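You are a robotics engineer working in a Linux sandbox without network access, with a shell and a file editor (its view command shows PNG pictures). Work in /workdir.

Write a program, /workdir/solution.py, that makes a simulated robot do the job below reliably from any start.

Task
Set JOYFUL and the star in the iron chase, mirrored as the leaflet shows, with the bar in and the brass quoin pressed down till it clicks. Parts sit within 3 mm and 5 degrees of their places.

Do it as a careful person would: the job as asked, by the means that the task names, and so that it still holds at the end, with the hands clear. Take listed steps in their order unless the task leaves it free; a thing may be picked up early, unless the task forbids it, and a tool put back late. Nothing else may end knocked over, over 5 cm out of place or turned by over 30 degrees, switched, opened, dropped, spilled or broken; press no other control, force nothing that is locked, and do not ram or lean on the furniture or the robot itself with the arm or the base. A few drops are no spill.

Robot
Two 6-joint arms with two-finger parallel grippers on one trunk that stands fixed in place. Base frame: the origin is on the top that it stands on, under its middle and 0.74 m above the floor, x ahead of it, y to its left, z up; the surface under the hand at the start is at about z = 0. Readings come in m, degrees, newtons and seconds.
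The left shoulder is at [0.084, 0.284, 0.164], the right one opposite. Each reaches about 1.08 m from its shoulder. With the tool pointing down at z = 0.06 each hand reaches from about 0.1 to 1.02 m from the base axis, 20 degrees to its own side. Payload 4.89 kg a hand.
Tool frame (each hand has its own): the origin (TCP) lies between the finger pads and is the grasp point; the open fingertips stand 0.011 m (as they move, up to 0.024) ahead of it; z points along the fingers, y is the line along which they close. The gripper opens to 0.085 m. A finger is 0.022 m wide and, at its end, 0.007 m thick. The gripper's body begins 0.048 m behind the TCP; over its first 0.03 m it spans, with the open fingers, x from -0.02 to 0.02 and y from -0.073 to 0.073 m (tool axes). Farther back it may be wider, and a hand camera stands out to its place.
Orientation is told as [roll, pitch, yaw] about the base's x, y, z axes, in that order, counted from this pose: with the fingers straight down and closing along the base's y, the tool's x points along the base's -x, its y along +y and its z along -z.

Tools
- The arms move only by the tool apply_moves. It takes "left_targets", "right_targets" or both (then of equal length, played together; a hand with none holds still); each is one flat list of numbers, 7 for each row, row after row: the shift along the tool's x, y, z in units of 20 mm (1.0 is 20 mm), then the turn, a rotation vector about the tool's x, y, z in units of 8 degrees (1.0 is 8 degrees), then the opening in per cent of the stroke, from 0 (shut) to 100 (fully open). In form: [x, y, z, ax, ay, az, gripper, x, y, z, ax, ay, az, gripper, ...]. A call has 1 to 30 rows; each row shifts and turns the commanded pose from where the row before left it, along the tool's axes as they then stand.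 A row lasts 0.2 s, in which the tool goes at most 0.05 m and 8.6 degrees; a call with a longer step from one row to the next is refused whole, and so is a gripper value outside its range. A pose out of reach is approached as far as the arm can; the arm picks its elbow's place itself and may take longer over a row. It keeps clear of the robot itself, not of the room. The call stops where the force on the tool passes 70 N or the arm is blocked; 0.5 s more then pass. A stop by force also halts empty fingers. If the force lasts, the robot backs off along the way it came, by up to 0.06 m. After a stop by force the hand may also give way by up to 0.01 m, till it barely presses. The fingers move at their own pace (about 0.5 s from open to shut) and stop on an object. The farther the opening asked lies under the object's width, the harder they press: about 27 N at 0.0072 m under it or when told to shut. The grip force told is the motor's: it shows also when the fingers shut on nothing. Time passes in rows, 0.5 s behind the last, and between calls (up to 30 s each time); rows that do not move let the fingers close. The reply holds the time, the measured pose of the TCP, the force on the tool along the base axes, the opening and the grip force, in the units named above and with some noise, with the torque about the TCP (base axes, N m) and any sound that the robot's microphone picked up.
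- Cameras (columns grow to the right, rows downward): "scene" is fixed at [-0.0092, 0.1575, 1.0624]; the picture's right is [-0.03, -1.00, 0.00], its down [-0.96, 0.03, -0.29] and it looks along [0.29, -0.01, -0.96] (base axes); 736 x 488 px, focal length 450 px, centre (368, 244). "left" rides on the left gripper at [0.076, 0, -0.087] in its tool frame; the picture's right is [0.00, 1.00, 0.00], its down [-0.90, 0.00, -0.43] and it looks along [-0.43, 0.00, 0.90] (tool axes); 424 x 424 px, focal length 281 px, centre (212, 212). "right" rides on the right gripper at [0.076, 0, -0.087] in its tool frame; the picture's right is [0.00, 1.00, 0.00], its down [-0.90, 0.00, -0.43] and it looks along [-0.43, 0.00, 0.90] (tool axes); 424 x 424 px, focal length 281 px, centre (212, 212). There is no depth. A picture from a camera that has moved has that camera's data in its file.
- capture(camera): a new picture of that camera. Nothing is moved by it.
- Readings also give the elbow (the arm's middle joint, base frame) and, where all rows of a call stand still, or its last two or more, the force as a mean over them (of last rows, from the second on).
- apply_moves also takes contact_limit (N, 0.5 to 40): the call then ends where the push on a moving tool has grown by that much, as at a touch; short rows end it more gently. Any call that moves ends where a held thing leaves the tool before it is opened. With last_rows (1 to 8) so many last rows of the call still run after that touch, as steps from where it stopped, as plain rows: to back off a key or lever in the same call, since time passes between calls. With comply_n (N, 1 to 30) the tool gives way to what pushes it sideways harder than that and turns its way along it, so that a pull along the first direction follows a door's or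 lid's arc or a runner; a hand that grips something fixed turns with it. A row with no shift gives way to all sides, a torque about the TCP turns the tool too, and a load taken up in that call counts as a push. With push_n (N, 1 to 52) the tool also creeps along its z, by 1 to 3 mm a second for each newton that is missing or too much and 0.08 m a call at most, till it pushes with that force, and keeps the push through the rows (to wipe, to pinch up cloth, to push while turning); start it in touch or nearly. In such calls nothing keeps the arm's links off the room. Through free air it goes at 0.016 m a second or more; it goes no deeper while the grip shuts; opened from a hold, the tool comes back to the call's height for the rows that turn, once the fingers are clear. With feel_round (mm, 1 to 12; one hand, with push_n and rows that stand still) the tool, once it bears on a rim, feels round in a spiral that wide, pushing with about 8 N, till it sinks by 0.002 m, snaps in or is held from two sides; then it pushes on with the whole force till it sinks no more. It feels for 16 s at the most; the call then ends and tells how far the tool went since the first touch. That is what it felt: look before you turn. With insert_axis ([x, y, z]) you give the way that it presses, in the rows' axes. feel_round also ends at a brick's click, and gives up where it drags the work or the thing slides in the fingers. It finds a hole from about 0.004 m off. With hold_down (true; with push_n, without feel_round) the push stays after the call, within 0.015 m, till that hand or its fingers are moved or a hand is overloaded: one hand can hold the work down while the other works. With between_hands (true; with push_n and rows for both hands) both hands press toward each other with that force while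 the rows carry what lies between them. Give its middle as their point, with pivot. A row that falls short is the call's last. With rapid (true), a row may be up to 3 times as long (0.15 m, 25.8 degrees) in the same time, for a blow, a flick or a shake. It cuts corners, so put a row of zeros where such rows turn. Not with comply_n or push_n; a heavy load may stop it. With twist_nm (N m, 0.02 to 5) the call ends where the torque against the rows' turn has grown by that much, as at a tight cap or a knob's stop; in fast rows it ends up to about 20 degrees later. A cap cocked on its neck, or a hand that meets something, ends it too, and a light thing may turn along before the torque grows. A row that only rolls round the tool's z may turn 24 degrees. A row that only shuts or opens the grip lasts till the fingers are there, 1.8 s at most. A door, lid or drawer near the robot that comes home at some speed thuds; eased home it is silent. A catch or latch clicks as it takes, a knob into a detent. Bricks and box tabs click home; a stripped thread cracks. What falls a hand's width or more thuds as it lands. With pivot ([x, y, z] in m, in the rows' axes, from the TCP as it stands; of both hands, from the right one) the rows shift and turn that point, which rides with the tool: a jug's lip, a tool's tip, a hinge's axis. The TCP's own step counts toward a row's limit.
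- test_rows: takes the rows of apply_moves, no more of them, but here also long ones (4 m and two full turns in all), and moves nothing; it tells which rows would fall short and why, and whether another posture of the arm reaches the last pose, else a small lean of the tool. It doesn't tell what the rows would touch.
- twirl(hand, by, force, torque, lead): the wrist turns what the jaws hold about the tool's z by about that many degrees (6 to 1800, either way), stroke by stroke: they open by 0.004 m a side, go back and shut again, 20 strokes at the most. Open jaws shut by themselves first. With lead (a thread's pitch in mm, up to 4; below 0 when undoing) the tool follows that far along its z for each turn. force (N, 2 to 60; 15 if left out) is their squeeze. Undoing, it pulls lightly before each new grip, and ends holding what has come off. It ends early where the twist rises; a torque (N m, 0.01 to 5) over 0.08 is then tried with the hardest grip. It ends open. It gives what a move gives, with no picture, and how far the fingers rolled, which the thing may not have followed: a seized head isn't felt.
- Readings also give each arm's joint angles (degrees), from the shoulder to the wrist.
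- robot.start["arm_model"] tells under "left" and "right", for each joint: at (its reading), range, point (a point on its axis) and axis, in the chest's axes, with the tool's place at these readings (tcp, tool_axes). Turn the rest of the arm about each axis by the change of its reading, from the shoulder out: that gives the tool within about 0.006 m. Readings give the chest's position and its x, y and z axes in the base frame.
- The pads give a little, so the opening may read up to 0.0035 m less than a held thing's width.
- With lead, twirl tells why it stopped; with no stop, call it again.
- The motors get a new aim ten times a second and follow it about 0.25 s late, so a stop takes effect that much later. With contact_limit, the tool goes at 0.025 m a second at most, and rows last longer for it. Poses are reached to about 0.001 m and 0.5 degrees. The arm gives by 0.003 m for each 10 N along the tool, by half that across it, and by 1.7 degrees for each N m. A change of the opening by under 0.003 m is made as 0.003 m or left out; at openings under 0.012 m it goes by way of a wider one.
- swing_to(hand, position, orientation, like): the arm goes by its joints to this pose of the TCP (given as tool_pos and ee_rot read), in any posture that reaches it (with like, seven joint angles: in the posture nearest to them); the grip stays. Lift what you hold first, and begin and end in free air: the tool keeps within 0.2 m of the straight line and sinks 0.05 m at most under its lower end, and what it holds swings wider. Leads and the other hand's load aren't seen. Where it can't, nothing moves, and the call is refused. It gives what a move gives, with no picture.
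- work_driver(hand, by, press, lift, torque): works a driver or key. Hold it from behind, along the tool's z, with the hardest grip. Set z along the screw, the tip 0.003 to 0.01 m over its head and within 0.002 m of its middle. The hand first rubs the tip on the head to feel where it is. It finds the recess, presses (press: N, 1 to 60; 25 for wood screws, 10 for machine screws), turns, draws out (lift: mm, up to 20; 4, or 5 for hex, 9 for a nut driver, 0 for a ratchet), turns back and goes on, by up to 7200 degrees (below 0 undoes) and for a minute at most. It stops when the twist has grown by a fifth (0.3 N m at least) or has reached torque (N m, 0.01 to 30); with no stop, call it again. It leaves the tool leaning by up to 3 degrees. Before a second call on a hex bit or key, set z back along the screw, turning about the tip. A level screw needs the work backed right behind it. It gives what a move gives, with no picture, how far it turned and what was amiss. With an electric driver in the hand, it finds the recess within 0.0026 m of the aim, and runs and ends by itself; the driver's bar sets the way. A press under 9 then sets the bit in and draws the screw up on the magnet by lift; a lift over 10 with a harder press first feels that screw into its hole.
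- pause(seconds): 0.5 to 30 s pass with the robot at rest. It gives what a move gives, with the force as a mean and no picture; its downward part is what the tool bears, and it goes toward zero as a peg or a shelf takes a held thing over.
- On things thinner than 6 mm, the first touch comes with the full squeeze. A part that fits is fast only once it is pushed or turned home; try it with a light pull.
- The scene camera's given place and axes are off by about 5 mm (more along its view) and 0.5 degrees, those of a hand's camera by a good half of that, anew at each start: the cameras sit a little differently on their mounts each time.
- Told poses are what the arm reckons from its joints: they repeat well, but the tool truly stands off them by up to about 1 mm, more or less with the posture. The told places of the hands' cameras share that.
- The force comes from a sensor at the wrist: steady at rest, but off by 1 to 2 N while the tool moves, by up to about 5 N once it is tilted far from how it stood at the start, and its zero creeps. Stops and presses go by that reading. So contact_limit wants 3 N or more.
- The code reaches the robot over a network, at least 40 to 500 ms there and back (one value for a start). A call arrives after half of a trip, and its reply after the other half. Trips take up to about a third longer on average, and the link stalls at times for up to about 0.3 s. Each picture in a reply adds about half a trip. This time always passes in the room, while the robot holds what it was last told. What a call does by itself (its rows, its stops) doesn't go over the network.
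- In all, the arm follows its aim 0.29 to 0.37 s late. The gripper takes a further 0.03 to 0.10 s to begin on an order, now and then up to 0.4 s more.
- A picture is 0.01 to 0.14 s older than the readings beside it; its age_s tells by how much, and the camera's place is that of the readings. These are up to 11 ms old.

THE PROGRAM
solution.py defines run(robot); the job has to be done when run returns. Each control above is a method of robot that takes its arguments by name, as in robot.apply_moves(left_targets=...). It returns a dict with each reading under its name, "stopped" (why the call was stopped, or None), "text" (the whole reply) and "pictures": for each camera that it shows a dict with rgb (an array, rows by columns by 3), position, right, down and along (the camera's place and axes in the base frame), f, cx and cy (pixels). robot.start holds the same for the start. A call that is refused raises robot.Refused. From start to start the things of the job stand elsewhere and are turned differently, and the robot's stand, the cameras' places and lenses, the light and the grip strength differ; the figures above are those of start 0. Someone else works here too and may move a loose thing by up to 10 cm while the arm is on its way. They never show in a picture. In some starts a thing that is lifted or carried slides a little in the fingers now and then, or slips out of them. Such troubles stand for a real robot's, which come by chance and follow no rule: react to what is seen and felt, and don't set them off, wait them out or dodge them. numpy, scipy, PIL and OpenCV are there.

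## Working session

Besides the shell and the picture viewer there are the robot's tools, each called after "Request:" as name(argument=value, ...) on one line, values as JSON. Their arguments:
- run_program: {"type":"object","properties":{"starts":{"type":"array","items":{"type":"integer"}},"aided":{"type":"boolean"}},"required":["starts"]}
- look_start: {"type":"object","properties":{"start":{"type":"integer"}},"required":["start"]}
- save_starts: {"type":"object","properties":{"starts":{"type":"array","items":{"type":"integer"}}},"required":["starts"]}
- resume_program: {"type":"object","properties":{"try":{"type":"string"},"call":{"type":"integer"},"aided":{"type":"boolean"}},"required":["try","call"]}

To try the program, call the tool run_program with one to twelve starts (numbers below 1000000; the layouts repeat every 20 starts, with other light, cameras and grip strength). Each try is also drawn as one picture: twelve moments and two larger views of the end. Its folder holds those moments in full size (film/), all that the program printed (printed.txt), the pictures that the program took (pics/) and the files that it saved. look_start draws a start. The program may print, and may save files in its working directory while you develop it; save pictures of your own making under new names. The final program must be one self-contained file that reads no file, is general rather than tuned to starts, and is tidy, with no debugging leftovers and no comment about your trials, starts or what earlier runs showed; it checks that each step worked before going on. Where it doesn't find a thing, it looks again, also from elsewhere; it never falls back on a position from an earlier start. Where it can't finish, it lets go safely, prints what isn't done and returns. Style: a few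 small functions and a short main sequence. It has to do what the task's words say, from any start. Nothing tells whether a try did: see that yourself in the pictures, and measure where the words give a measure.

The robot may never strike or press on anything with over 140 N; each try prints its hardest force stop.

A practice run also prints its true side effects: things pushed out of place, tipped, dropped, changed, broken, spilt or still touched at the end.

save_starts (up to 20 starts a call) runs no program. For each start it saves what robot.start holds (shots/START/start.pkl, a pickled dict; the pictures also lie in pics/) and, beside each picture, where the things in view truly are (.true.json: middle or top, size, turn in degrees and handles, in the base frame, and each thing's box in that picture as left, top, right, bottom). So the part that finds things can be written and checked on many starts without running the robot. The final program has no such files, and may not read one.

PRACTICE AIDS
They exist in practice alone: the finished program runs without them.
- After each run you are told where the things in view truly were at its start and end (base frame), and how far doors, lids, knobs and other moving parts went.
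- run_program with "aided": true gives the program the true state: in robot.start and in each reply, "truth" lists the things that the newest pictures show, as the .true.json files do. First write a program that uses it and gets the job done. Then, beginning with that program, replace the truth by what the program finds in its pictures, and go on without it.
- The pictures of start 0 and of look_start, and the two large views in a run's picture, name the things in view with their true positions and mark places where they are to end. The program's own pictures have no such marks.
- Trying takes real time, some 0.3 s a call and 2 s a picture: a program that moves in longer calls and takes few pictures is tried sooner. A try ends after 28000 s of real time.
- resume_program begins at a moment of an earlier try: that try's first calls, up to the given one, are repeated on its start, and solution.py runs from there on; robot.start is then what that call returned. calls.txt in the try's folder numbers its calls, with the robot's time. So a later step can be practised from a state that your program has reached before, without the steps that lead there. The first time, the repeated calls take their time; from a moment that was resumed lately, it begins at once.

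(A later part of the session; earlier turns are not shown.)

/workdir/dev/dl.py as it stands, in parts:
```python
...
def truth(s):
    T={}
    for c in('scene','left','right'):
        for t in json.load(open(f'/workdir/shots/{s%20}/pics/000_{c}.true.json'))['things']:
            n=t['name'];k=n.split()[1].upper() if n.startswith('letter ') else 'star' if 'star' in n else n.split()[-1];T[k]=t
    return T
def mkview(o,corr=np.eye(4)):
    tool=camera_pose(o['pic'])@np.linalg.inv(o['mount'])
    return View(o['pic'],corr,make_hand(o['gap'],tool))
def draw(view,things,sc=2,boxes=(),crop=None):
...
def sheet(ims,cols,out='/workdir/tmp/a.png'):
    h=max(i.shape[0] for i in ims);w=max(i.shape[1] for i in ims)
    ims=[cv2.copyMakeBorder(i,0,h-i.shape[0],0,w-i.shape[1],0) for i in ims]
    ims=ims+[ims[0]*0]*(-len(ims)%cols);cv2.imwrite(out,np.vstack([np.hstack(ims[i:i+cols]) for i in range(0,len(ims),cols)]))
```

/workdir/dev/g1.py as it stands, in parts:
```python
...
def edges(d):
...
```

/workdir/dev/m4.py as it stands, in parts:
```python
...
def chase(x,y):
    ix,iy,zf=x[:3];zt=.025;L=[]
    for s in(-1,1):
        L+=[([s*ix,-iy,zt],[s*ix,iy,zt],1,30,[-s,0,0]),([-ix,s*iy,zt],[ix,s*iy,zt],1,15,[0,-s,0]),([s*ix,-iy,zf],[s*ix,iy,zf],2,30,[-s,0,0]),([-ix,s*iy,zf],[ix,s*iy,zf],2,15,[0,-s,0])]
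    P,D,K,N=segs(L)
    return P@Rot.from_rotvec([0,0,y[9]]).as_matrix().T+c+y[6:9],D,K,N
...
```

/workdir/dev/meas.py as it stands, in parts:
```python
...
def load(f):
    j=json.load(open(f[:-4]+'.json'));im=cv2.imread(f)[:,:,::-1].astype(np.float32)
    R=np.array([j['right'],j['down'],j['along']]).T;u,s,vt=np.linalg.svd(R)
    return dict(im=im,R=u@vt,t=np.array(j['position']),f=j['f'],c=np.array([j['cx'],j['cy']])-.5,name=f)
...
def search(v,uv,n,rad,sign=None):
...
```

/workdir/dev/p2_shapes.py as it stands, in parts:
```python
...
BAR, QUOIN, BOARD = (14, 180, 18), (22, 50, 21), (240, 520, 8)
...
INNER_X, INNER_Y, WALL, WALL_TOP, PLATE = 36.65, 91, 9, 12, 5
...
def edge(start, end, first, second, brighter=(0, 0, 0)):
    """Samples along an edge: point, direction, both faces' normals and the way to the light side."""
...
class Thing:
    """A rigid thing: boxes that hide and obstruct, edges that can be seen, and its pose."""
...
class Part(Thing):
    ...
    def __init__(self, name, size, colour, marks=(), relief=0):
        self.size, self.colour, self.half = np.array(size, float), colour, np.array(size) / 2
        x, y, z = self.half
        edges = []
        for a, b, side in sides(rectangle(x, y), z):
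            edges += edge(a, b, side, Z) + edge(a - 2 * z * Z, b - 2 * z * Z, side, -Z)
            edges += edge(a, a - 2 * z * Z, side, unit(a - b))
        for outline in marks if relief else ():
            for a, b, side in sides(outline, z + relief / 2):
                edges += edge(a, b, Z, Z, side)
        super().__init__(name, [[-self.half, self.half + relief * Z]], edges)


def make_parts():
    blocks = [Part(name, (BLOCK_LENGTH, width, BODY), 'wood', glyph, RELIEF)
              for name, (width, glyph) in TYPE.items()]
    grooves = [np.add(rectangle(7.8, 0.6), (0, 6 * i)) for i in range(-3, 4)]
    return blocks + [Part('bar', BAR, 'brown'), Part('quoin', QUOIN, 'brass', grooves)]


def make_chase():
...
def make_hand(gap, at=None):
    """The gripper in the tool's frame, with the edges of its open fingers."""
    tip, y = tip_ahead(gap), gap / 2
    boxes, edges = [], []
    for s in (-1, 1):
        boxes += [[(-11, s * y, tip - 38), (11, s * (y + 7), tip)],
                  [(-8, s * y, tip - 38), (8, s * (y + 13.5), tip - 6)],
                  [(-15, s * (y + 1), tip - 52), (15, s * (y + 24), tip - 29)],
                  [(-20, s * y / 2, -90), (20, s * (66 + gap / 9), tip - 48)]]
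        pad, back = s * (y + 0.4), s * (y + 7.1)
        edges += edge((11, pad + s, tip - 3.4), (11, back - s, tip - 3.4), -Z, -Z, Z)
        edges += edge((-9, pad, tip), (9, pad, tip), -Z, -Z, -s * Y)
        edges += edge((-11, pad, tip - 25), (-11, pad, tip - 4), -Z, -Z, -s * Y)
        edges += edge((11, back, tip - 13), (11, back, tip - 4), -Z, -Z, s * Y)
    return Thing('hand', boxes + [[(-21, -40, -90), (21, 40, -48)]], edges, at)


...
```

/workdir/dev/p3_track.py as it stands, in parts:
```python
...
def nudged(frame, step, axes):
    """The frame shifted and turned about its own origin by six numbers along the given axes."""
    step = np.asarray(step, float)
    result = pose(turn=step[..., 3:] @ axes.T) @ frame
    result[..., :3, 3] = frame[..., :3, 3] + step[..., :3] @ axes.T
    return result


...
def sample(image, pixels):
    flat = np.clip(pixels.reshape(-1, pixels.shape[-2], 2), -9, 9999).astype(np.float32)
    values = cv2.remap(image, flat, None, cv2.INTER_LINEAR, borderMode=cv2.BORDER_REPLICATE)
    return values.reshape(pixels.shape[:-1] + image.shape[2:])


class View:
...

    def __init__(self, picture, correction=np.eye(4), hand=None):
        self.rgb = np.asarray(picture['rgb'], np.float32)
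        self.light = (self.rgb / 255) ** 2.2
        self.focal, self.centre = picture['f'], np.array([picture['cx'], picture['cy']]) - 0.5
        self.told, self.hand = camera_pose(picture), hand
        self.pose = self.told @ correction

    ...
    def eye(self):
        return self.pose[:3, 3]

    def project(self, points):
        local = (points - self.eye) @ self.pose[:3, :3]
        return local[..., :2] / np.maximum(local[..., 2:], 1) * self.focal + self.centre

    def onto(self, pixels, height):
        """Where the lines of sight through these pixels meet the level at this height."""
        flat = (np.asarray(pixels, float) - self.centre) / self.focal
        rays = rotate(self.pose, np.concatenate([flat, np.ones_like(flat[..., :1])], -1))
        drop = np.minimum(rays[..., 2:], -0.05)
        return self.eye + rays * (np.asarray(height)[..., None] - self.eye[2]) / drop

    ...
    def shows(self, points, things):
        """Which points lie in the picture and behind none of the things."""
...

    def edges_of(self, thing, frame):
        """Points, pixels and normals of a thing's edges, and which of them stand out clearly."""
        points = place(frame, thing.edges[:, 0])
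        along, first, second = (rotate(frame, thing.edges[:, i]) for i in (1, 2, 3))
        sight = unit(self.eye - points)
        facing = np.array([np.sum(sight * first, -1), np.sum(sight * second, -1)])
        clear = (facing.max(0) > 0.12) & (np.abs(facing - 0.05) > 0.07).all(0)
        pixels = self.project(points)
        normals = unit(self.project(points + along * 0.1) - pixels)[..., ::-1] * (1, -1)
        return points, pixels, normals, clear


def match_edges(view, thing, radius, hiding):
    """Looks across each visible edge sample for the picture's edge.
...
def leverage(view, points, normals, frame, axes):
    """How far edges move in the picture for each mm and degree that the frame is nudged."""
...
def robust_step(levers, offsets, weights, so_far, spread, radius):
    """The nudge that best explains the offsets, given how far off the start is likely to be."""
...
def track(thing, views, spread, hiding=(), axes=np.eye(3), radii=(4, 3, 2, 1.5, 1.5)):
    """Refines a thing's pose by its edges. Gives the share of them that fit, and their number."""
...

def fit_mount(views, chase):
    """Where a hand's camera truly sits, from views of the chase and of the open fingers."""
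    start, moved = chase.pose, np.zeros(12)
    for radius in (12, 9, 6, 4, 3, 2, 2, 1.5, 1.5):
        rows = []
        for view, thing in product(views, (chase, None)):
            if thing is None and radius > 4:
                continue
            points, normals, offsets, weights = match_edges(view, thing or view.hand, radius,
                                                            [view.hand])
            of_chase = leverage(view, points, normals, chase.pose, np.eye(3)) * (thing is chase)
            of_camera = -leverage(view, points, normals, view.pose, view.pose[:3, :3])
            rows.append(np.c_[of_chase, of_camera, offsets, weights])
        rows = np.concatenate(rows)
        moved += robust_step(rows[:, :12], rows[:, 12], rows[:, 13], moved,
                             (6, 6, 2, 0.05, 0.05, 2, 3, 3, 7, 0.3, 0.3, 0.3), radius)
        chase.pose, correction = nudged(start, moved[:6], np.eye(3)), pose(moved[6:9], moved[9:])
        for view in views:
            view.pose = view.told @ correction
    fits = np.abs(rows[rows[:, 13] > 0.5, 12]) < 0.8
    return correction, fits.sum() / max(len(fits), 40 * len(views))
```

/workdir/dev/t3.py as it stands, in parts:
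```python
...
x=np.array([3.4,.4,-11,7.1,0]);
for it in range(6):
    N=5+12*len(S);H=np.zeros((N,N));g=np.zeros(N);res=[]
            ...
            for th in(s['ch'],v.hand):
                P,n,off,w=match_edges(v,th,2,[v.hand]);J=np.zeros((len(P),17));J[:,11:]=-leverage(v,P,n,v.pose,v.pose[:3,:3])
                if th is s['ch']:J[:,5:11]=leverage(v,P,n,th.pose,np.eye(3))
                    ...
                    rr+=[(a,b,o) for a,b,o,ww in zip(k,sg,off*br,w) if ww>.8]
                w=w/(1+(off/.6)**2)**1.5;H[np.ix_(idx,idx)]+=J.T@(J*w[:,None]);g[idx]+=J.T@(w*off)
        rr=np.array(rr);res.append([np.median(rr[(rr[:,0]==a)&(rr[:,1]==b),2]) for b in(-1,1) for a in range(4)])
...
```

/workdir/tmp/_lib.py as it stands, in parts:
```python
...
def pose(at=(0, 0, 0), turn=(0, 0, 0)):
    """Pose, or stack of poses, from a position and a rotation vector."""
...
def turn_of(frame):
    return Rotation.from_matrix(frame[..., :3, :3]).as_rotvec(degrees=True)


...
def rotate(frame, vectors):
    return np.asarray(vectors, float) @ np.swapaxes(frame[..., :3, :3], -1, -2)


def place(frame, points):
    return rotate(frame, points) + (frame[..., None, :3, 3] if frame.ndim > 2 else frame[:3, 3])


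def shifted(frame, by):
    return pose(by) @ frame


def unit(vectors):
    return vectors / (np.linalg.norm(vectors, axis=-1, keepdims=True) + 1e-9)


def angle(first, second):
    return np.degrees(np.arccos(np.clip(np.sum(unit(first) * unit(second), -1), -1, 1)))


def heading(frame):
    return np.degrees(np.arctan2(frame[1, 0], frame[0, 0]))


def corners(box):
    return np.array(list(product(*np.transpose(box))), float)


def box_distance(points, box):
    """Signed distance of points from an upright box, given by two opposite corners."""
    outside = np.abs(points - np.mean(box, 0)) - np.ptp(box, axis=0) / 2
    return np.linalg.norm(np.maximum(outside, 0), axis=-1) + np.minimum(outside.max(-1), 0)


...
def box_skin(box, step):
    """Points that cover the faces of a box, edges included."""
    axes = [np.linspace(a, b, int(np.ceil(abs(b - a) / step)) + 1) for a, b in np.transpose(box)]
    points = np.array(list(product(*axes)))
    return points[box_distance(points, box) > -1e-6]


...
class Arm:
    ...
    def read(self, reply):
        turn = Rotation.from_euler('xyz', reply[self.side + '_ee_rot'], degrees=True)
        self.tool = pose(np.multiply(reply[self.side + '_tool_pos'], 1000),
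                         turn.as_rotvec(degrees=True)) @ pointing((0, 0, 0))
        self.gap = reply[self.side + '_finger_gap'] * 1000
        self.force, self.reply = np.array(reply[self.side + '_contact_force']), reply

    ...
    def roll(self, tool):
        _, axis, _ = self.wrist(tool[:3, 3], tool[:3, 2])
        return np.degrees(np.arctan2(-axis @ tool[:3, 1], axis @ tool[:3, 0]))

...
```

```bash
cd /workdir && sed -i 's/match_edges(v,th,2,\[v.hand\])/match_edges(v,th,3 if it<4 else 1.5,[v.hand])/; s/w=w\/(1+(off\/.6)\*\*2)\*\*1.5;/w=w\/(1+(off\/(2 if it<4 else .6))**2)**1.5*(1 if th is not s["ch"] else .05);/; s/range(6):/range(9):/' dev/t3.py && export OMP_NUM_THREADS=1; python dev/t3.py 2>&1 | grep -v -i "warn\|return\|ret ="
```

```text
[  3.93   0.41 -11.47   6.8   -0.  ] [-1.04 -0.24  0.47 -0.67 -0.61  0.1   0.46 -0.72] [1.14 0.71 0.84 1.01 1.21 0.68 0.71 0.91]
[  4.02   0.41 -11.51   6.74  -0.  ] [-0.13 -0.04  0.02 -0.13 -0.08  0.04  0.02 -0.17] [0.15 0.14 0.09 0.15 0.17 0.16 0.11 0.18]
[  4.03   0.41 -11.52   6.73  -0.  ] [-0.03 -0.02 -0.01 -0.03 -0.01  0.02 -0.01 -0.05] [0.08 0.09 0.04 0.09 0.09 0.11 0.04 0.1 ]
[  4.03   0.41 -11.52   6.73  -0.  ] [-0.02 -0.02 -0.01 -0.02 -0.01  0.02 -0.02 -0.04] [0.07 0.09 0.04 0.09 0.09 0.1  0.04 0.09]
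[  4.01   0.42 -11.5    6.74  -0.  ] [-0.02 -0.02 -0.01 -0.02 -0.01  0.02 -0.02 -0.04] [0.07 0.09 0.04 0.09 0.09 0.1  0.04 0.09]
[  4.     0.42 -11.49   6.75  -0.  ] [-0.   -0.01 -0.   -0.01 -0.    0.02 -0.01 -0.02] [0.07 0.07 0.04 0.07 0.08 0.08 0.03 0.07]
[  4.     0.43 -11.49   6.76  -0.  ] [-0.   -0.01 -0.   -0.    0.    0.02 -0.01 -0.02] [0.07 0.07 0.04 0.07 0.09 0.08 0.03 0.07]
[  4.     0.43 -11.49   6.77  -0.  ] [-0.01 -0.01 -0.   -0.   -0.    0.02 -0.01 -0.02] [0.07 0.06 0.03 0.07 0.08 0.08 0.03 0.07]
[  4.     0.43 -11.49   6.77  -0.  ] [-0.   -0.01 -0.   -0.    0.    0.01 -0.01 -0.02] [0.07 0.06 0.04 0.07 0.08 0.07 0.03 0.07]
[ 0.22 -0.28 -1.01  0.01 -0.1   0.04] [2.49 2.2  3.07 0.24 0.33 0.26]
[ 0.08 -0.12  0.47 -0.02] [ 0.12 -0.22  0.44 -0.03] [0.61 0.54 0.24 0.17]
```

```bash
cd /workdir && python - <<'E'
s=open('dev/p2_shapes.py').read()
a=s.index("        pad, back = s *");b=s.index("    return Thing('hand'")
s=s[:a]+'''        pad, back = s * (y + 0.43), s * (y + 6.77)
        edges += 3 * edge((11, pad + s, tip - 4), (11, back - s, tip - 4), -Z, -Z, Z)
        edges += edge((-8, pad, tip), (8, pad, tip), -Z, -Z, -s * Y)
        edges += edge((-11.5, pad, tip - 25), (-11.5, pad, tip - 5), -Z, -Z, -s * Y)
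        edges += 2 * edge((11, back, tip - 13), (11, back, tip - 5), -Z, -Z, s * Y)
'''+s[b:]
open('dev/p2_shapes.py','w').write(s)
s=open('dev/p3_track.py').read()
a=s.index("def fit_mount")
s=s[:a]+'''def fit_mount(views, chase):
    """Where a hand's camera truly sits, from views of the chase and of the open fingers."""
    start, moved = chase.pose, np.zeros(12)
    for radius in (12, 9, 6, 5, 5, 4, 3, 2, 1.5, 1.5):
        rows = []
        for view in views:
            for thing, weight in ((chase, 0.1), (view.hand, radius < 6)):
                points, normals, offsets, weights = match_edges(view, thing, radius, [view.hand])
                of_chase = leverage(view, points, normals, chase.pose, np.eye(3)) * (thing is chase)
                of_camera = -leverage(view, points, normals, view.pose, view.pose[:3, :3])
                rows.append(np.c_[of_chase, of_camera, offsets, weights * weight, weights])
        rows = np.concatenate(rows)
        moved += robust_step(rows[:, :12], rows[:, 12], rows[:, 13], moved,
                             (6, 6, 1, 0.05, 0.05, 2, 3, 3, 5, 0.3, 0.3, 0.3), radius)
        chase.pose, correction = nudged(start, moved[:6], np.eye(3)), pose(moved[6:9], moved[9:])
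        for view in views:
            view.pose = view.told @ correction
    fits = np.abs(rows[rows[:, 14] > 0.5, 12]) < 0.8
    return correction, fits.sum() / max(len(fits), 80 * len(views))
'''
open('dev/p3_track.py','w').write(s)
E
cat > dev/t4.py <<'E'
from dl import *
B={0:(265,-25),1:(265,-125),2:(315,-25),3:(265,-75),8:(315,-25),10:(315,-175),11:(315,-75),13:(315,-25),14:(315,-75),18:(265,-25),6:(215,-75)}
M=pickle.load(open('tmp/M.pkl','rb'));i=0;D=[];C={}
for f in sorted(glob.glob('runs/009_start*/views.pkl'))+sorted(glob.glob('runs/008_start*/views.pkl')):
    s=int(re.search(r'start(\d+)',f)[1]);O=pickle.load(open(f,'rb'));b=B[s%20]
    for side in('right','left'):
        V=[mkview(o) for o in O if o['side']==side and o['tag']=='cal']
        ch=make_chase();ch.pose=pose((b[0]-50+3,b[1]-3,13));c,q=fit_mount(V,ch);C[s,side]=c
        if i<len(M):D.append(np.r_[np.r_[c[:3,3],turn_of(c)]-M[i],q,ch.pose[2,3]-13]);i+=1
D=np.array(D);print(D.mean(0),D.std(0),abs(D).max(0),D[:,6].min());pickle.dump(C,open('tmp/C.pkl','wb'))
# colours
ims=[]
for f in sorted(glob.glob('runs/009_start*/views.pkl')):
    s=int(re.search(r'start(\d+)',f)[1]);O=pickle.load(open(f,'rb'));T=truth(s);b=B[s%20]
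    for side in('right','left'):
        V=[mkview(o,C[s,side]) for o in O if o['side']==side and o['tag']=='survey'];st={}
        for v in V:
            L=np.log(cv2.GaussianBlur(v.rgb,(0,0),.6)+8);F=np.dstack([L[...,0]-L[...,1],L[...,2]-L[...,1],L[...,1]])
            def add(k,P):
                P=np.array(P,float);ok=v.shows(P,[v.hand])
                if ok.any():st.setdefault(k,[]).extend(sample(F,v.project(P[ok])))
            add('mat',[(b[0]+x,b[1]+y,8) for x in range(-100,101,20) for y in range(-240,241,20)])
            add('table',[(b[0]-150,b[1]+y,0) for y in range(-240,241,20)])
            add('floor',[(b[0]-50,b[1]+y,13) for y in range(-70,71,20)]);add('wall',[(b[0]-50+41,b[1]+y,25) for y in range(-70,71,20)])
            for k,pts in(('bar',[(0,y,9) for y in range(-80,81,20)]),('quoin',[(x,y,10.5) for x in(-5,5) for y in(-21,-9,9,21)]),('star',[(-1,0,12),(0,2,12),(0,-2,12)]),('L',[(8,4,10),(2,4,10)])):
                t=T.get(k)
                if t:add(k,place(pose(np.array(t['centre'])*1e3,(0,0,t['yaw']+90)),pts))
        m=np.median(st['mat'],0)
        print(s,side[0],m,' '.join(f"{k}{np.round(np.median(x,0)-m,2)}" for k,x in st.items() if k!='mat'))
        if side=='right':ims.append(V[1].rgb[::-1,::-1,::-1].astype('u1'))
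sheet(ims[:8],4)
E
export OMP_NUM_THREADS=1; python dev/t4.py | tr -s ' '
```

```text
[-0. 0. -0.13 0.01 -0. -0.01 0.9 0.44] [0.18 0.13 0.1 0.06 0.07 0.02 0.04 0.28] [0.59 0.34 0.3 0.15 0.24 0.06 0.97 1.05] 0.8100470957613815
20 r [-0.27 -0.14 4.89] table[ 0.43 -0.14 0.4 ] floor[0.27 0.16 0.58] wall[ 0.3 0.16 -0.16] bar[ 0.54 -0.03 -0.01] quoin[0.26 0.05 0.64] star[ 0.85 0.22 -0.2 ] L[ 0.34 -0.09 0.58]
20 l [-0.24 -0.14 4.84] table[ 0.43 -0.13 0.38] floor[0.28 0.15 0.62] wall[ 0.3 0.15 -0.15] bar[ 0.53 -0.03 0.05] quoin[ 0.28 -0.14 0.68] star[ 0.85 0.21 -0.23] L[ 0.39 -0.12 0.56]
21 r [-0.33 -0.1 4.7 ] table[ 0.45 -0.14 0.38] floor[0.31 0.14 0.79] wall[0.3 0.17 0.08] bar[ 0.57 -0.04 0.1 ] L[ 0.46 -0.15 0.63] quoin[ 0.33 -0.17 0.83] star[ 0.85 0.19 -0.27]
21 l [-0.29 -0.11 4.62] table[ 0.44 -0.14 0.37] floor[0.3 0.14 0.61] wall[ 0.3 0.16 -0.23] bar[ 0.59 -0.05 -0.05] quoin[ 0.31 -0.2 0.91] star[ 0.83 0.19 -0.25] L[ 0.47 -0.18 0.58]
22 r [-0.31 -0.13 4.69] table[ 0.47 -0.15 0.37] floor[0.32 0.14 0.57] wall[ 0.31 0.16 -0.19] bar[ 0.58 -0.03 -0.03] quoin[ 0.47 -0.52 0.6 ] star[ 0.93 0.2 -0.32] L[ 0.47 -0.13 0.55]
22 l [-0.31 -0.13 4.71] table[ 0.48 -0.16 0.43] floor[0.33 0.14 0.53] wall[ 0.32 0.16 -0.22] bar[ 0.6 -0.04 -0.04] quoin[ 0.53 -0.63 0.4 ] star[ 0.96 0.19 -0.47] L[ 0.49 -0.16 0.48]
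23 r [-0.36 -0.11 4.48] table[ 0.48 -0.16 0.4 ] floor[0.33 0.15 0.66] wall[ 0.32 0.17 -0.1 ] bar[ 0.7 -0.18 -0.32] quoin[ 0.33 -0.1 0.87] L[ 0.48 -0.15 0.58] star[ 0.89 0.21 -0.21]
23 l [-0.34 -0.13 4.71] table[ 0.47 -0.16 0.41] floor[0.32 0.15 0.61] wall[ 0.32 0.16 -0.18] bar[ 0.69 -0.18 -0.3 ] quoin[ 0.36 -0.15 0.81] star[ 0.84 0.2 -0.17] L[ 0.48 -0.17 0.59]
28 r [-0.29 -0.17 4.77] table[ 0.45 -0.15 0.43] floor[0.3 0.16 0.61] wall[ 0.3 0.15 -0.15] bar[ 0.57 -0.04 -0. ] L[ 0.45 -0.13 0.57] quoin[ 0.3 -0.2 0.78] star[ 0.82 0.19 -0.17]
28 l [-0.28 -0.18 4.72] table[ 0.44 -0.15 0.5 ] floor[0.3 0.15 0.7 ] wall[ 0.3 0.16 -0.12] bar[ 0.55 -0.02 0.03] quoin[ 0.29 -0.25 0.84] star[ 0.81 0.2 -0.13] L[ 0.45 -0.16 0.58]
30 r [-0.29 -0.16 4.71] table[ 0.46 -0.18 0.43] floor[0.31 0.14 0.66] wall[ 0.3 0.15 -0.12] bar[ 0.56 -0.02 0.06] quoin[ 0.29 -0. 0.85] L[ 0.46 -0.18 0.45] star[ 0.93 0.23 -0.27]
30 l [-0.21 -0.18 4.65] table[ 0.42 -0.19 0.41] floor[0.28 0.14 0.52] wall[ 0.28 0.14 -0.12] bar[ 0.57 -0.07 -0.01] quoin[ 0.23 -0.05 0.9 ] star[ 0.87 0.19 -0.32]
31 r [-0.37 -0.15 4.94] table[ 0.46 -0.12 0.35] floor[0.32 0.15 0.55] wall[ 0.32 0.16 -0.22] bar[ 0.58 -0.04 -0.04] quoin[0.37 0. 0.62] L[ 0.44 -0.16 0.49] star[ 0.85 0.2 -0.2 ]
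31 l [-0.31 -0.17 4.82] table[ 0.47 -0.12 0.45] floor[0.32 0.15 0.62] wall[ 0.32 0.16 -0.18] bar[ 0.59 -0.05 0. ] quoin[ 0.32 -0.09 0.73] star[ 0.84 0.2 -0.16] L[ 0.47 -0.18 0.53]
33 r [-0.31 -0.16 4.75] table[ 0.44 -0.14 0.38] floor[0.29 0.16 0.59] wall[ 0.29 0.15 -0.2 ] bar[ 0.55 -0.04 -0.04] quoin[ 0.31 -0.17 0.7 ] L[ 0.44 -0.15 0.49] star[ 0.81 0.2 -0.1 ]
33 l [-0.29 -0.17 4.78] table[ 0.44 -0.14 0.44] floor[0.29 0.15 0.6 ] wall[ 0.3 0.15 -0.2 ] bar[ 0.55 -0.04 -0.02] quoin[ 0.3 -0.06 0.77] star[ 0.81 0.2 -0.18] L[ 0.45 -0.18 0.46]
34 r [-0.28 -0.18 4.9 ] table[ 0.47 -0.13 0.46] floor[0.31 0.16 0.64] wall[ 0.32 0.17 -0.13] bar[ 0.66 -0.11 -0.17] L[ 0.4 -0.14 0.55] quoin[ 0.3 -0.2 0.6] star[ 0.85 0.21 -0.21]
34 l [-0.3 -0.15 4.65] table[ 0.48 -0.13 0.42] floor[0.34 0.15 0.63] wall[ 0.33 0.16 -0.2 ] quoin[ 0.36 -0.13 0.77] star[ 0.84 0.21 -0.07] bar[ 0.68 -0.14 -0.19] L[ 0.48 -0.16 0.54]
38 r [-0.25 -0.19 4.81] table[ 0.45 -0.14 0.38] floor[0.29 0.16 0.56] wall[ 0.3 0.16 -0.17] bar[ 0.56 -0.04 -0.02] L[ 0.41 -0.12 0.58] quoin[0.27 0.03 0.7 ] star[ 0.82 0.19 -0.18]
38 l [-0.24 -0.2 4.71] table[ 0.45 -0.13 0.47] floor[0.29 0.16 0.65] wall[ 0.31 0.15 -0.06] bar[ 0.56 -0.05 0.03] quoin[ 0.25 -0.01 0.81] star[ 0.8 0.18 -0.12] L[ 0.43 -0.14 0.56]
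```

View /workdir/tmp/a.png

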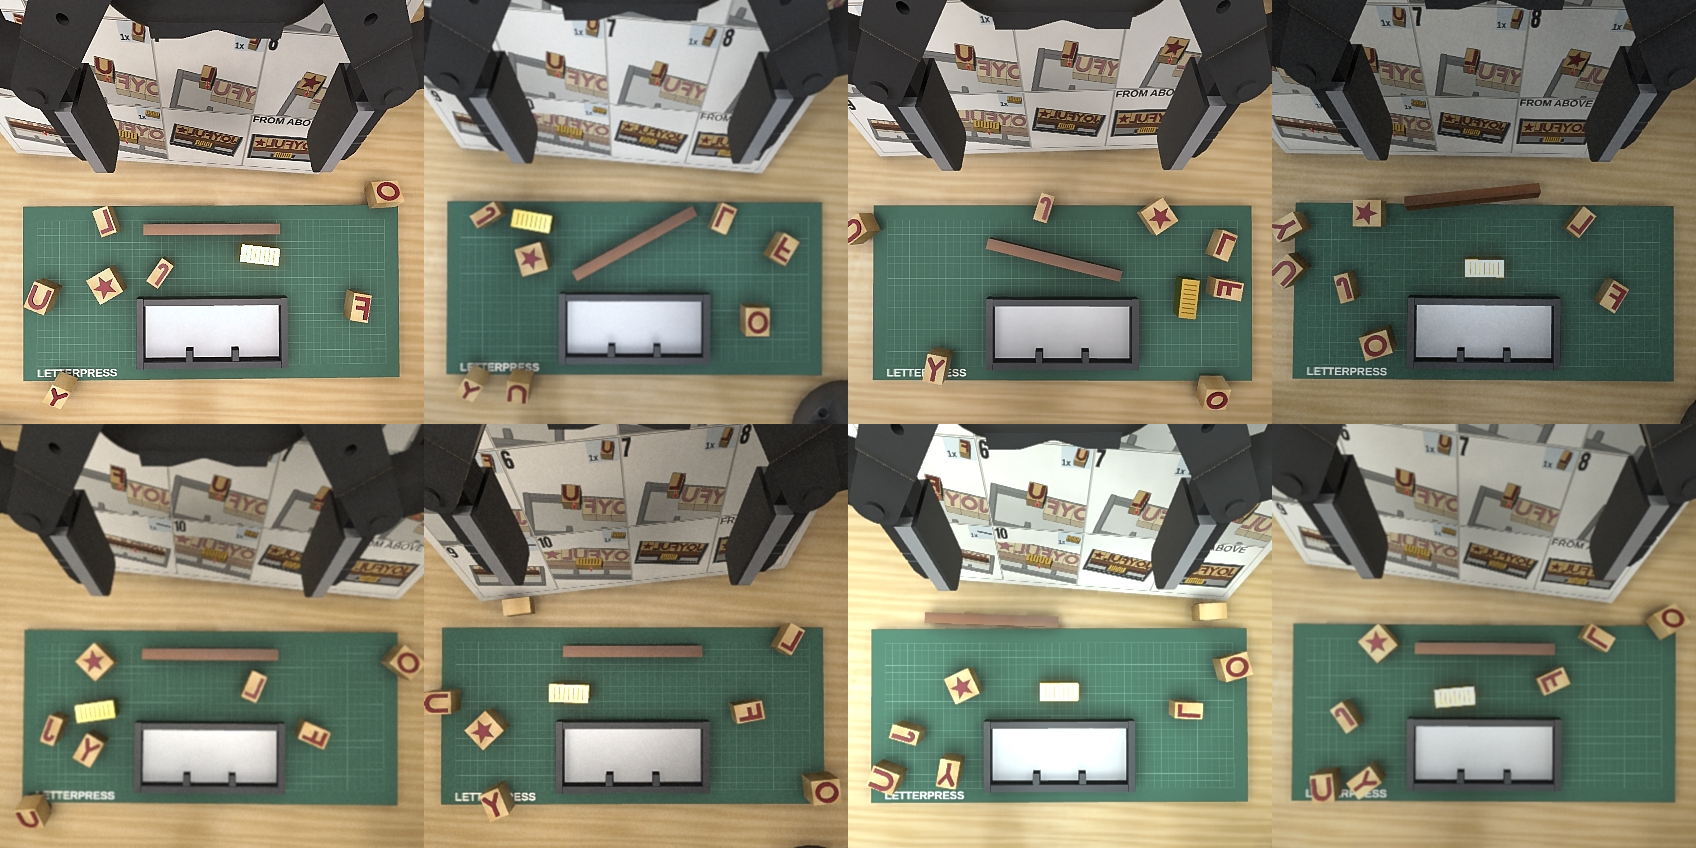

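```bash
cd /workdir && python - <<'E'
s=open('dev/p2_shapes.py').read()
s=s.replace("""        super().__init__(name, [[-self.half, self.half + relief * Z]], edges)
""","""        super().__init__(name, [[-self.half, self.half + relief * Z]], edges)
        self.top = np.array(list(product(np.linspace(1 - x, x - 1, int(x)),
                                         np.linspace(1 - y, y - 1, int(y * (1 if relief else 2))),
                                         [z + relief / 2])))
        depth = sum(np.clip([cv2.pointPolygonTest(np.float32(outline), tuple(point[:2]), True)
                             for point in self.top], -1, 1) / 2 * (-1) ** (i * (relief > 0))
                    for i, outline in enumerate(marks))
        self.marks = unit(depth - np.mean(depth)) if len(marks) else None
        self.is_set = False
""")
open('dev/p2_shapes.py','w').write(s)
s=open('dev/p3_track.py').read()
s=s.replace("""    def __init__(self, picture, correction=np.eye(4), hand=None):
        self.rgb = np.asarray(picture['rgb'], np.float32)
        self.light = (self.rgb / 255) ** 2.2
""","""    def __init__(self, picture, correction=np.eye(4), hand=None, cast=(0, 0, 0)):
        self.rgb = np.asarray(picture['rgb'], np.float32)
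        self.light = (self.rgb / 255) ** 2.2
        self.tone = np.log(cv2.GaussianBlur(self.rgb, (0, 0), 0.6) + 8) - np.float32(cast)
        self.red, self.blue = (self.tone[..., i] - self.tone[..., 1] for i in (0, 2))
""")
s=s.replace("""    def edges_of(""","""    def cover(self, things, grow=0):
        \"\"\"Mask of the pixels that the things' boxes take up.\"\"\"
        mask = np.zeros(self.red.shape, np.uint8)
        for thing in things:
            for box in thing.boxes:
                points = place(thing.pose, box_skin(box, np.ptp(box, axis=0).max() / 3))
                points = points[(points - self.eye) @ self.pose[:3, 2] > 15]
                if len(points):
                    cv2.fillConvexPoly(mask, cv2.convexHull(np.int32(self.project(points) + 0.5)), 1)
        return cv2.dilate(mask, np.ones((2 * grow + 1,) * 2)) > 0

    def edges_of(""")
open('dev/p3_track.py','w').write(s)
E
cat > dev/p4_find.py <<'E'


# ---------------------------------------------------------------- finding things

COLOURS = {
    'mat': lambda red, blue: (red < -0.13) & (blue < 0.1) & (blue > red - 0.1),
    'ink': lambda red, blue: (red + blue > 0.3) & (red > 0.3),
    'paper': lambda red, blue: (abs(red) < 0.12) & (blue > -0.14),
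    'wood': lambda red, blue: (red > -0.03) & (red + blue < 0.1) & (blue < -0.08) & (blue > -1),
    'brown': lambda red, blue: (red > 0.15) & (abs(red + blue - 0.17) < 0.3),
    'brass': lambda red, blue: (red > -0.25) & (red < 0.07 - 0.3 * blue) & (blue < 0.04),
}
TILTS = [0 * X, 20 * X, -20 * X, 20 * Y, -20 * Y]
ON_A_SIDE = [90 * X, -90 * X, 90 * Y, -90 * Y]
LOOSE, FLAT = (8, 8, 3, 4, 4, 8), (3, 3, 0.3, 0.2, 0.2, 3)


def coloured(view, name):
    return COLOURS[name](view.red, view.blue)


def blobs(mask, least):
    """The pixels of each patch of the mask, largest first."""
    count, labels = cv2.connectedComponents(mask.astype(np.uint8))
    sizes = np.bincount(labels.ravel())
    return [np.argwhere(labels == i)[:, ::-1] for i in np.argsort(-sizes) if i and sizes[i] >= least]


def mat_points(view):
    """Points of the green mat that the view shows."""
    mask = cv2.morphologyEx(coloured(view, 'mat').astype(np.uint8), cv2.MORPH_OPEN, np.ones((3, 3)))
    patches = [view.onto(pixels, BOARD[2]) for pixels in blobs(mask, 150)]
    patches = [p for p in patches if 50 < p[:, 0].mean() < 700 and abs(p[:, 1].mean()) < 600]
    return np.concatenate(patches) if patches else None


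def rectangles(view, size, height, middle, allowed, count=4):
    """Poses of the likeliest level rectangles of this size and height, by their four edges."""
    scale, found = (view.eye[2] - height) / view.focal * 1.2, []
    cells = int(min(800 / scale, 480))
    half = np.round(np.array(size) / 2 / scale).astype(int)
    square = np.float32([(0, 0), (cells, 0), (cells, cells), (0, cells)])
    layers = np.dstack([view.tone, allowed.astype(np.float32)])
    for yaw in np.arange(0, 180, min(7.5, 200 * scale / max(size))):
        plan = pose((*middle[:2], height), yaw * Z) @ pose((-cells * scale / 2, -cells * scale / 2, 0))
        world = place(plan, square @ np.eye(2, 3) * scale)
        local = (world - view.eye) @ view.pose[:3, :3]
        pixels = local[:, :2] / local[:, 2:] * view.focal + view.centre
        flat = cv2.warpPerspective(layers, cv2.getPerspectiveTransform(np.float32(pixels), square),
                                   (cells, cells))
        slopes = [np.sqrt(cv2.transform(cv2.Sobel(flat, -1, 1 - i, i) ** 2, np.array([[1., 1, 1, 0]])))
                  for i in (0, 1)]
        score = flat[..., 3].copy()
        for i in (0, 1):
            firm = np.maximum(slopes[i] - 1.5 * slopes[1 - i], 0)
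            firm = cv2.dilate(firm / (firm + 0.6), np.ones((3, 3)))
            firm = cv2.blur(firm, (1, 2 * half[1] - 1) if i == 0 else (2 * half[0] - 1, 1))
            score *= np.roll(firm, half[i], 1 - i) * np.roll(firm, -half[i], 1 - i)
        for _ in range(count):
            _, best, _, cell = cv2.minMaxLoc(score)
            found.append((best, plan @ pose((cell[0] * scale, cell[1] * scale, 0))))
            cv2.circle(score, cell, int(half.min()) + 3, 0, -1)
    kept = []
    for _, frame in sorted(found, key=lambda item: -item[0]):
        if all(np.linalg.norm(frame[:3, 3] - other[:3, 3]) > 8 for other in kept):
            kept.append(frame)
    return kept[:count]


def mark_match(view, part, frames):
    """How well the marks on a part's top agree with the picture, for each of these poses."""
    signal = view.red + view.blue if part.colour == 'wood' else -view.tone[..., 1]
    values = sample(signal, view.project(place(frames, part.top)))
    return unit(values - values.mean(-1, keepdims=True)) @ part.marks


def facing(view, frames):
    """How squarely the tops of things at these poses face the camera."""
    return np.sum(unit(view.eye - frames[..., :3, 3]) * frames[..., :3, 2], -1)


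def likeness(view, part, fit):
    """From 0 to 1, how much the picture shows this part at its pose: edges, colour and marks."""
    points = np.concatenate([box_skin([-part.half * 0.7, part.half * 0.7], 6),
                             part.top[::3] * (1, 1, 1)])
    pixels = view.project(place(part.pose, points))
    pixels = pixels[view.frames(pixels)]
    if len(pixels) < len(points) / 2:
        return 0
    red, blue = sample(view.red, pixels), sample(view.blue, pixels)
    agree = COLOURS[part.colour](red, blue) | (COLOURS['ink'](red, blue) & (part.colour == 'wood'))
    score = fit * min(1, 1.25 * agree.mean())
    if part.marks is None:
        return score
    if facing(view, part.pose) < 0.25:
        return 0.8 * score * max(0, 1 - 3 * COLOURS['ink'](red, blue).mean())
    return score * np.clip(mark_match(view, part, part.pose) / (0.85 if part.colour == 'wood' else 0.5),
                           0.4, 1)


class Scene:
    """What is known of the things on the table. A pose of None means that the thing is lost."""

    def __init__(self):
        self.parts, self.chase = make_parts(), make_chase()
        x, y, z = np.divide(BOARD, 2)
        self.board = Thing('board', [[(-x, -y, -2 * z), (x, y, 0)]])
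        self.leaflet = Thing('leaflet', [[(-2, -215, -20), (150, 215, 300)]])
        self.table = Thing('table', [[(-2000, -2000, -99), (2000, 2000, 0)]], at=np.eye(4))

    def solids(self, but=None):
        things = [self.table, self.board, self.leaflet, self.chase, *self.parts]
        return [thing for thing in things if thing.pose is not None and thing is not but]

    def hiding(self):
        return [thing for thing in (self.chase, *self.parts) if thing.pose is not None]

    def level(self, points):
        """Height of what lies under these points: table, board or the floor of the chase."""
        height = np.zeros(np.shape(points)[:-1])
        for thing, rise in ((self.board, BOARD[2]), (self.chase, PLATE)):
            if thing.pose is not None:
                local = place(np.linalg.inv(thing.pose), points)
                height += rise * (np.abs(local[..., :2]) < thing.boxes[0][1][:2]).all(-1)
        return height

    def clearance(self, points, but=None):
        return min(box_distance(place(np.linalg.inv(thing.pose), points), box).min()
                   for thing in self.solids(but) for box in thing.boxes)

    def open_ground(self, view, but=()):
        """Mask of the pixels in which a lost part may show."""
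        pixels = np.dstack(np.indices(view.red.shape)[::-1])
        spots = place(np.linalg.inv(self.board.pose), view.onto(pixels, 15))
        near = (np.abs(spots[..., 0]) < 260) & (np.abs(spots[..., 1]) < 420)
        known = [part for part in self.parts if part.pose is not None and part not in but]
        return near & ~view.cover([view.hand], 1) & ~view.cover(known) & ~self.on_leaflet(view, pixels)

    def on_leaflet(self, view, pixels):
        if self.leaflet.pose is None:
            return np.zeros(pixels.shape[:2], bool)
        spots = place(np.linalg.inv(self.leaflet.pose), view.onto(pixels, 25))
        return (spots[..., 0] > -10) & (np.abs(spots[..., 1]) < 215 + spots[..., 0])

    def find_board(self, view):
        points = mat_points(view)
        if points is None:
            return False
        centre, size, yaw = cv2.minAreaRect(np.float32(points[:, :2]))
        yaw = (yaw + 90 * (size[0] > size[1]) + 90) % 180 - 90
        self.board.pose = pose((*centre, BOARD[2]), yaw * Z)
        return np.allclose(sorted(size), BOARD[:2], rtol=0.06)

    def find_leaflet(self, view):
        """Fits a line to where the table gives way to the paper, beyond the board."""
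        x, y = np.meshgrid(np.arange(100, 330.), np.arange(-420, 421, 4.))
        points = place(self.board.pose, np.dstack([x, y, np.full_like(x, -BOARD[2])]))
        paper = coloured(view, 'paper') & ~view.cover([view.hand], 2) & (view.tone[..., 1] > 4.2)
        pixels = view.project(points)
        paper = (sample(paper.astype(np.float32), pixels) > 0.5) & view.frames(pixels)
        paper = cv2.morphologyEx(paper.astype(np.uint8), cv2.MORPH_OPEN, np.ones((2, 3))) > 0
        foot = points[np.arange(len(x)), paper.argmax(1)][paper.any(1)]
        lines = [(foot[:, 0] + foot[:, 1] * np.tan(np.radians(yaw)), yaw)
                 for yaw in np.arange(-25, 25, 0.5)]
        votes = [(abs(xs - x0) < 3, x0, yaw) for xs, yaw in lines for x0 in xs[::3]]
        if not votes:
            return False
        on_line, x0, yaw = max(votes, key=lambda vote: vote[0].sum())
        line = pose((x0, 0, 0), yaw * Z)
        along = place(np.linalg.inv(line), foot[on_line])[:, 1]
        self.leaflet.pose = line @ pose((0, (along.min() + along.max()) / 2, 0), 26 * Y)
        self.leaflet.boxes[0] = [(-2, -425 + np.ptp(along) / 2, -20), (150, 425 - np.ptp(along) / 2, 300)]
        return np.ptp(along) > 200

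    def find_chase(self, view):
        pixels = np.dstack(np.indices(view.red.shape)[::-1])
        on_board = self.level(view.onto(pixels, 20)) > 0
        top, tried = BOARD[2] + PLATE + WALL_TOP, []
        for size in ((2 * INNER_X, 2 * INNER_Y), (2 * (INNER_X + WALL), 2 * (INNER_Y + WALL))):
            for frame, half_turn in product(
                    rectangles(view, size, top, self.board.pose[:3, 3], on_board, 2), (0, 180)):
                self.chase.pose = frame @ pose(-WALL_TOP * Z, half_turn * Z)
                fit, count = track(self.chase, [view], (6, 6, 4, 0.05, 0.05, 3), radii=(6, 4, 3, 2, 1.5))
                tried.append((fit * (count > 60), self.chase.pose))
        fit, frame = max(tried, key=lambda item: item[0])
        self.chase.pose = frame if fit > 0.45 else None
        return fit > 0.45

    def laid(self, view, part, turns, point, pixel):
        """Poses, turned as given and resting on the ground, with this point of the part at a pixel."""
        low = rotate(turns, corners(part.boxes[0]))[..., 2].min(-1)
        offset = rotate(turns, [point])[:, 0]
        ground = self.level(view.onto(pixel, 30)) * (np.abs(turns[:, 2, :3]).max(1) > 0.99)
        frames = turns.copy()
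        frames[:, :3, 3] = view.onto(np.tile(pixel, (len(turns), 1)), ground - low + offset[:, 2]) - offset
        return frames

    def settle(self, view, part, frame):
        """Fits a lying part from this start on, flat where it nearly is. Gives its likeness."""
        part.pose, hiding = frame, self.hiding()
        fit, count = track(part, [view], LOOSE, hiding)
        up = part.pose[:3, np.abs(part.pose[2, :3]).argmax()]
        up, loose = up * np.sign(up[2]), part.pose
        flat = nudged(loose, np.r_[0, 0, 0, unit(np.cross(up, Z)) * angle(up, Z)], np.eye(3))
        rise = self.level(flat[:3, 3]) - place(flat, corners(part.boxes[0]))[:, 2].min()
        if angle(up, Z) < 7 and abs(rise) < 4:
            sight = flat[:3, 3] - view.eye
            part.pose = shifted(flat, sight * rise / sight[2])
            flat_fit, _ = track(part, [view], FLAT, hiding, radii=(2, 1.5, 1.5))
            fit, part.pose = (flat_fit, part.pose) if flat_fit > fit - 0.07 else (fit, loose)
        score, frame, part.pose = likeness(view, part, fit) * min(1, count / 25), part.pose, None
        return score, part, frame

    def by_glyph(self, view, blocks):
        """Fits for the patches of red in a view, as likeness, block and pose."""
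        stances = pose(turn=TILTS + ON_A_SIDE)
        turns = np.concatenate([pose(turn=np.arange(0, 360, 10)[:, None] * Z) @ s for s in stances])
        turns[:36 * len(TILTS)] = np.concatenate(
            [self.board.pose * np.array([1, 1, 1, 0]) @ tilt @ turns[:36] for tilt in pose(turn=TILTS)])
        turns[:, 3, 3] = 1
        scale = view.focal / view.eye[2]
        for pixels in blobs(coloured(view, 'ink') & self.open_ground(view), 50 * scale ** 2):
            guesses = []
            for block in blocks:
                middle = np.average(block.top, 0, np.maximum(block.marks - block.marks.min(), 0))
                frames = self.laid(view, block, turns, middle, pixels.mean(0))
                scores = mark_match(view, block, frames) * (facing(view, frames) > 0.25)
                scores[36 * len(TILTS):] -= 0.05
                for stance in range(len(stances)):
                    i = 36 * stance + scores[36 * stance:][:36].argmax()
                    guesses.append((scores[i], block, frames[i]))
            for score, block, frame in sorted(guesses, key=lambda guess: -guess[0])[:4]:
                if score > 0.45:
                    yield self.settle(view, block, frame)

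    def by_outline(self, view, part, stances):
        """Fits for rectangles that match the upper face of the part in one of these stances."""
        middle = view.onto(view.centre, 0)
        for stance in pose(turn=stances):
            size = np.abs(stance[:3, :3]) @ part.size
            for frame in rectangles(view, size[:2], size[2] + 6, middle, self.open_ground(view), 3):
                frame, pixel = pose(turn=heading(frame) * Z), view.project(frame[:3, 3])
                turns = np.concatenate([frame @ pose(turn=TILTS) @ stance,
                                        [frame @ pose(turn=180 * Z) @ stance]])
                top = stance[2, :3] * size[2] / 2
                for start in self.laid(view, part, turns, top, pixel):
                    yield self.settle(view, part, start)

    def accept(self, fits, least):
        """Gives each lost part the pose that fits best, unless another part lies there."""
        for score, part, frame in sorted(fits, key=lambda fit: -fit[0]):
            core = place(frame, box_skin([-part.half * 0.5, part.half * 0.5], 8))
            if score > least and part.pose is None and self.clearance(core) > 0:
                part.pose, part.likeness = frame, score

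    def find_parts(self, views, wanted, thorough):
        """Looks for lost parts lying face up or showing their glyph, and then in any stance."""
        blocks = [part for part in wanted if part.pose is None and part.colour == 'wood']
        if blocks:
            self.accept([fit for view in views for fit in self.by_glyph(view, blocks)], 0.5)
        for part, stances in product(wanted, ([0 * X], [90 * X, 90 * Y, 180 * X])[:1 + thorough]):
            if part.pose is None and (part.colour != 'wood' or len(stances) > 1):
                self.accept([fit for view in views for fit in self.by_outline(view, part, stances)],
                            0.5 if len(stances) == 1 else 0.35)
E
cat > dev/t5.py <<'E'
from dl import *
C=pickle.load(open('tmp/C.pkl','rb'));ims=[]
B={0:(265,-25),1:(265,-125),2:(315,-25),3:(265,-75),8:(315,-25),10:(315,-175),11:(315,-75),13:(315,-25),14:(315,-75),18:(265,-25),6:(215,-75)}
for f in sorted(glob.glob('runs/009_start*/views.pkl')):
    s=int(re.search(r'start(\d+)',f)[1]);O=pickle.load(open(f,'rb'));T=truth(s);b=B[s%20]
    if len(sys.argv)>1 and str(s) not in sys.argv:continue
    sv=[o for o in O if o['tag']=='survey'];S=Scene();t0=time.time()
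    sv.sort(key=lambda o:(abs(o['pic']['position'][1]*1e3-b[1])>50,o['side']=='left'))
    v=mkview(sv[0]);ok=S.find_board(v),S.find_leaflet(v),S.find_chase(v)
    L=T['leaflet'];lp=place(np.linalg.inv(pose(np.array(L['centre'])*1e3,(0,0,L['yaw']+90))),S.leaflet.pose[:3,3])
    print(s,np.array(ok)*1,'board',S.board.pose[:2,3]-b,'%.1f'%heading(S.board.pose),'chase',S.chase.pose[:3,3]-(b[0]-50,b[1],13),'%.1f'%heading(S.chase.pose),'leaf',lp[:2],'%.1f'%(heading(S.leaflet.pose)-L['yaw']-90),'%.0f'%S.leaflet.boxes[0][1][1],'t %.1f'%(time.time()-t0))
    S.board.pose=pose((*b,8));S.chase.pose=pose((b[0]-50,b[1],13));t0=time.time()
    V=[mkview(o,C[s,o['side']]) for o in sv[:1]+[o for o in sv if abs(o['pic']['position'][1]*1e3-b[1])>50]]
    S.find_parts(V,S.parts,True);out=[]
    for p in S.parts:
        t=T.get(p.name)
        if p.pose is None:out.append(p.name+':LOST');continue
        if not t:out.append(p.name+':?');continue
        e=np.linalg.norm(p.pose[:3,3]-np.array(t['centre'])*1e3);dy=(heading(p.pose)-t['yaw']-90+180)%360-180
        if p.name in('O','bar','quoin'):dy=(dy+90)%180-90
        out.append('%s:%.2f/%.1f/%.0f/%.0f'%(p.name,p.likeness,e,dy,angle(p.pose[:3,2],Z)-t['tilt']))
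    print('   ',*out,'t %.1f'%(time.time()-t0))
    ims.append(draw(V[0],S.parts+[S.chase],boxes=[V[0].hand]))
sheet(ims[:4],2)
E
export OMP_NUM_THREADS=1; python dev/t5.py
```

```text
20 [1 1 1] board [0.22 0.66] 0.5 chase [-1.53 -1.13 -5.09] 0.5 leaf [-97.64  15.45] -0.5 220 t 1.4
    J:0.93/6.6/3/19 O:0.88/1.7/-0/-1 Y:0.78/7.4/-3/-4 F:0.92/6.3/-3/20 U:0.94/2.1/0/0 L:0.97/2.2/-0/0 star:0.97/4.2/1/19 bar:1.00/22.5/1/20 quoin:0.92/3.4/0/0 t 6.7
21 [1 1 1] board [4.39 3.04] -0.0 chase [ 3.16  2.23 -3.4 ] 0.0 leaf [-92.15  28.17] 0.0 230 t 1.5
    J:0.94/1.8/-0/0 O:0.93/2.2/-0/0 Y:0.74/3.6/-3/0 F:0.93/2.6/-0/0 U:0.68/3.4/-1/1 L:0.91/2.5/0/0 star:0.94/2.2/0/0 bar:1.00/23.2/-2/19 quoin:0.96/1.0/0/0 t 6.4
22 [1 1 1] board [-1.19 -3.18] 0.1 chase [-1.55 -2.95 -0.9 ] 0.1 leaf [-96.83  27.63] -0.5 233 t 1.4
    J:0.95/3.7/-1/18 O:0.77/2.0/-1/-2 Y:0.92/2.4/-0/0 F:0.93/7.4/-0/18 U:0.82/2.3/1/-1 L:0.91/6.3/1/17 star:0.98/2.3/-0/0 bar:0.95/3.2/0/2 quoin:0.92/2.1/-0/0 t 6.4
23 [1 1 1] board [ 0.5  -0.84] -0.4 chase [ 0.47 -0.94 -0.31] -0.4 leaf [-92.03  11.83] -1.0 217 t 1.4
    J:0.88/6.1/1/19 O:0.86/3.6/6/13 Y:0.97/4.1/0/19 F:0.96/6.9/-3/19 U:0.84/2.0/-0/0 L:0.96/2.5/-0/0 star:0.99/3.1/0/16 bar:0.98/1.3/-0/-1 quoin:0.89/6.4/-1/20 t 6.3
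28 [1 1 1] board [-0.54  3.42] -0.3 chase [-2.3   3.51 -5.8 ] -0.4 leaf [-98.51 -10.15] -0.5 230 t 1.3
    J:0.93/2.1/0/0 O:0.77/2.3/0/0 Y:0.85/4.5/1/12 F:0.82/1.7/-1/0 U:0.73/4.0/1/-1 L:0.86/2.3/1/0 star:0.92/3.6/1/15 bar:0.98/1.6/0/0 quoin:0.62/1.7/1/0 t 6.0
30 [1 1 1] board [2.53 4.38] 0.1 chase [2.45 4.24 0.73] 0.3 leaf [-90.48  49.27] 0.0 250 t 1.4
    J:0.70/132.6/-111/27 O:0.84/2.7/-0/0 Y:0.82/4.8/-2/12 F:0.98/5.1/-0/19 U:0.90/6.4/-3/19 L:0.97/2.6/1/0 star:0.88/2.2/-0/0 bar:1.00/22.6/-1/20 quoin:0.62/20.2/-86/91 t 17.5
31 [1 1 1] board [1.38 2.12] 0.4 chase [-0.11  0.92 -3.87] 0.4 leaf [-95.21 -21.17] 0.5 241 t 1.5
    J:0.94/7.2/1/20 O:0.95/2.0/-0/0 Y:0.94/2.9/0/0 F:0.74/2.1/-35/-0 U:0.87/2.0/-1/0 L:0.95/7.9/0/20 star:0.96/4.6/-0/17 bar:LOST quoin:0.92/3.1/0/2 t 20.8
33 [1 1 1] board [ 4.5  -1.37] -0.2 chase [ 5.1  -1.44  4.01] -0.1 leaf [-88.7    3.32] 0.0 208 t 1.6
    J:0.86/1.6/0/0 O:0.80/4.0/-4/-2 Y:0.90/1.5/0/0 F:0.88/6.1/3/17 U:0.78/1.4/-0/0 L:0.72/6.3/1/16 star:0.89/3.2/-1/15 bar:0.99/22.5/1/20 quoin:0.90/1.0/0/0 t 6.8
34 [1 1 1] board [-0.25 -0.1 ] 0.1 chase [-0.65 -0.85 -1.43] 0.2 leaf [-94.92   5.25] -0.5 213 t 1.4
    J:0.96/2.4/0/0 O:0.83/4.0/-1/0 Y:0.77/3.4/-3/-3 F:0.90/6.0/-3/17 U:0.79/7.3/-1/17 L:0.94/5.9/0/18 star:0.91/2.2/-0/0 bar:0.62/1.7/-1/0 quoin:0.93/3.4/-0/2 t 6.5
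38 [1 1 1] board [5.73 0.71] 0.2 chase [ 4.33  0.79 -3.59] 0.2 leaf [-90.42 -14.66] 0.0 233 t 1.5
    J:0.85/3.8/2/19 O:0.72/2.6/0/-1 Y:0.84/2.5/-0/0 F:0.90/3.3/-1/19 U:0.71/2.5/-1/-2 L:0.92/3.7/-3/19 star:0.97/2.1/-0/0 bar:0.98/22.7/1/20 quoin:0.75/2.1/0/0 t 6.8
```

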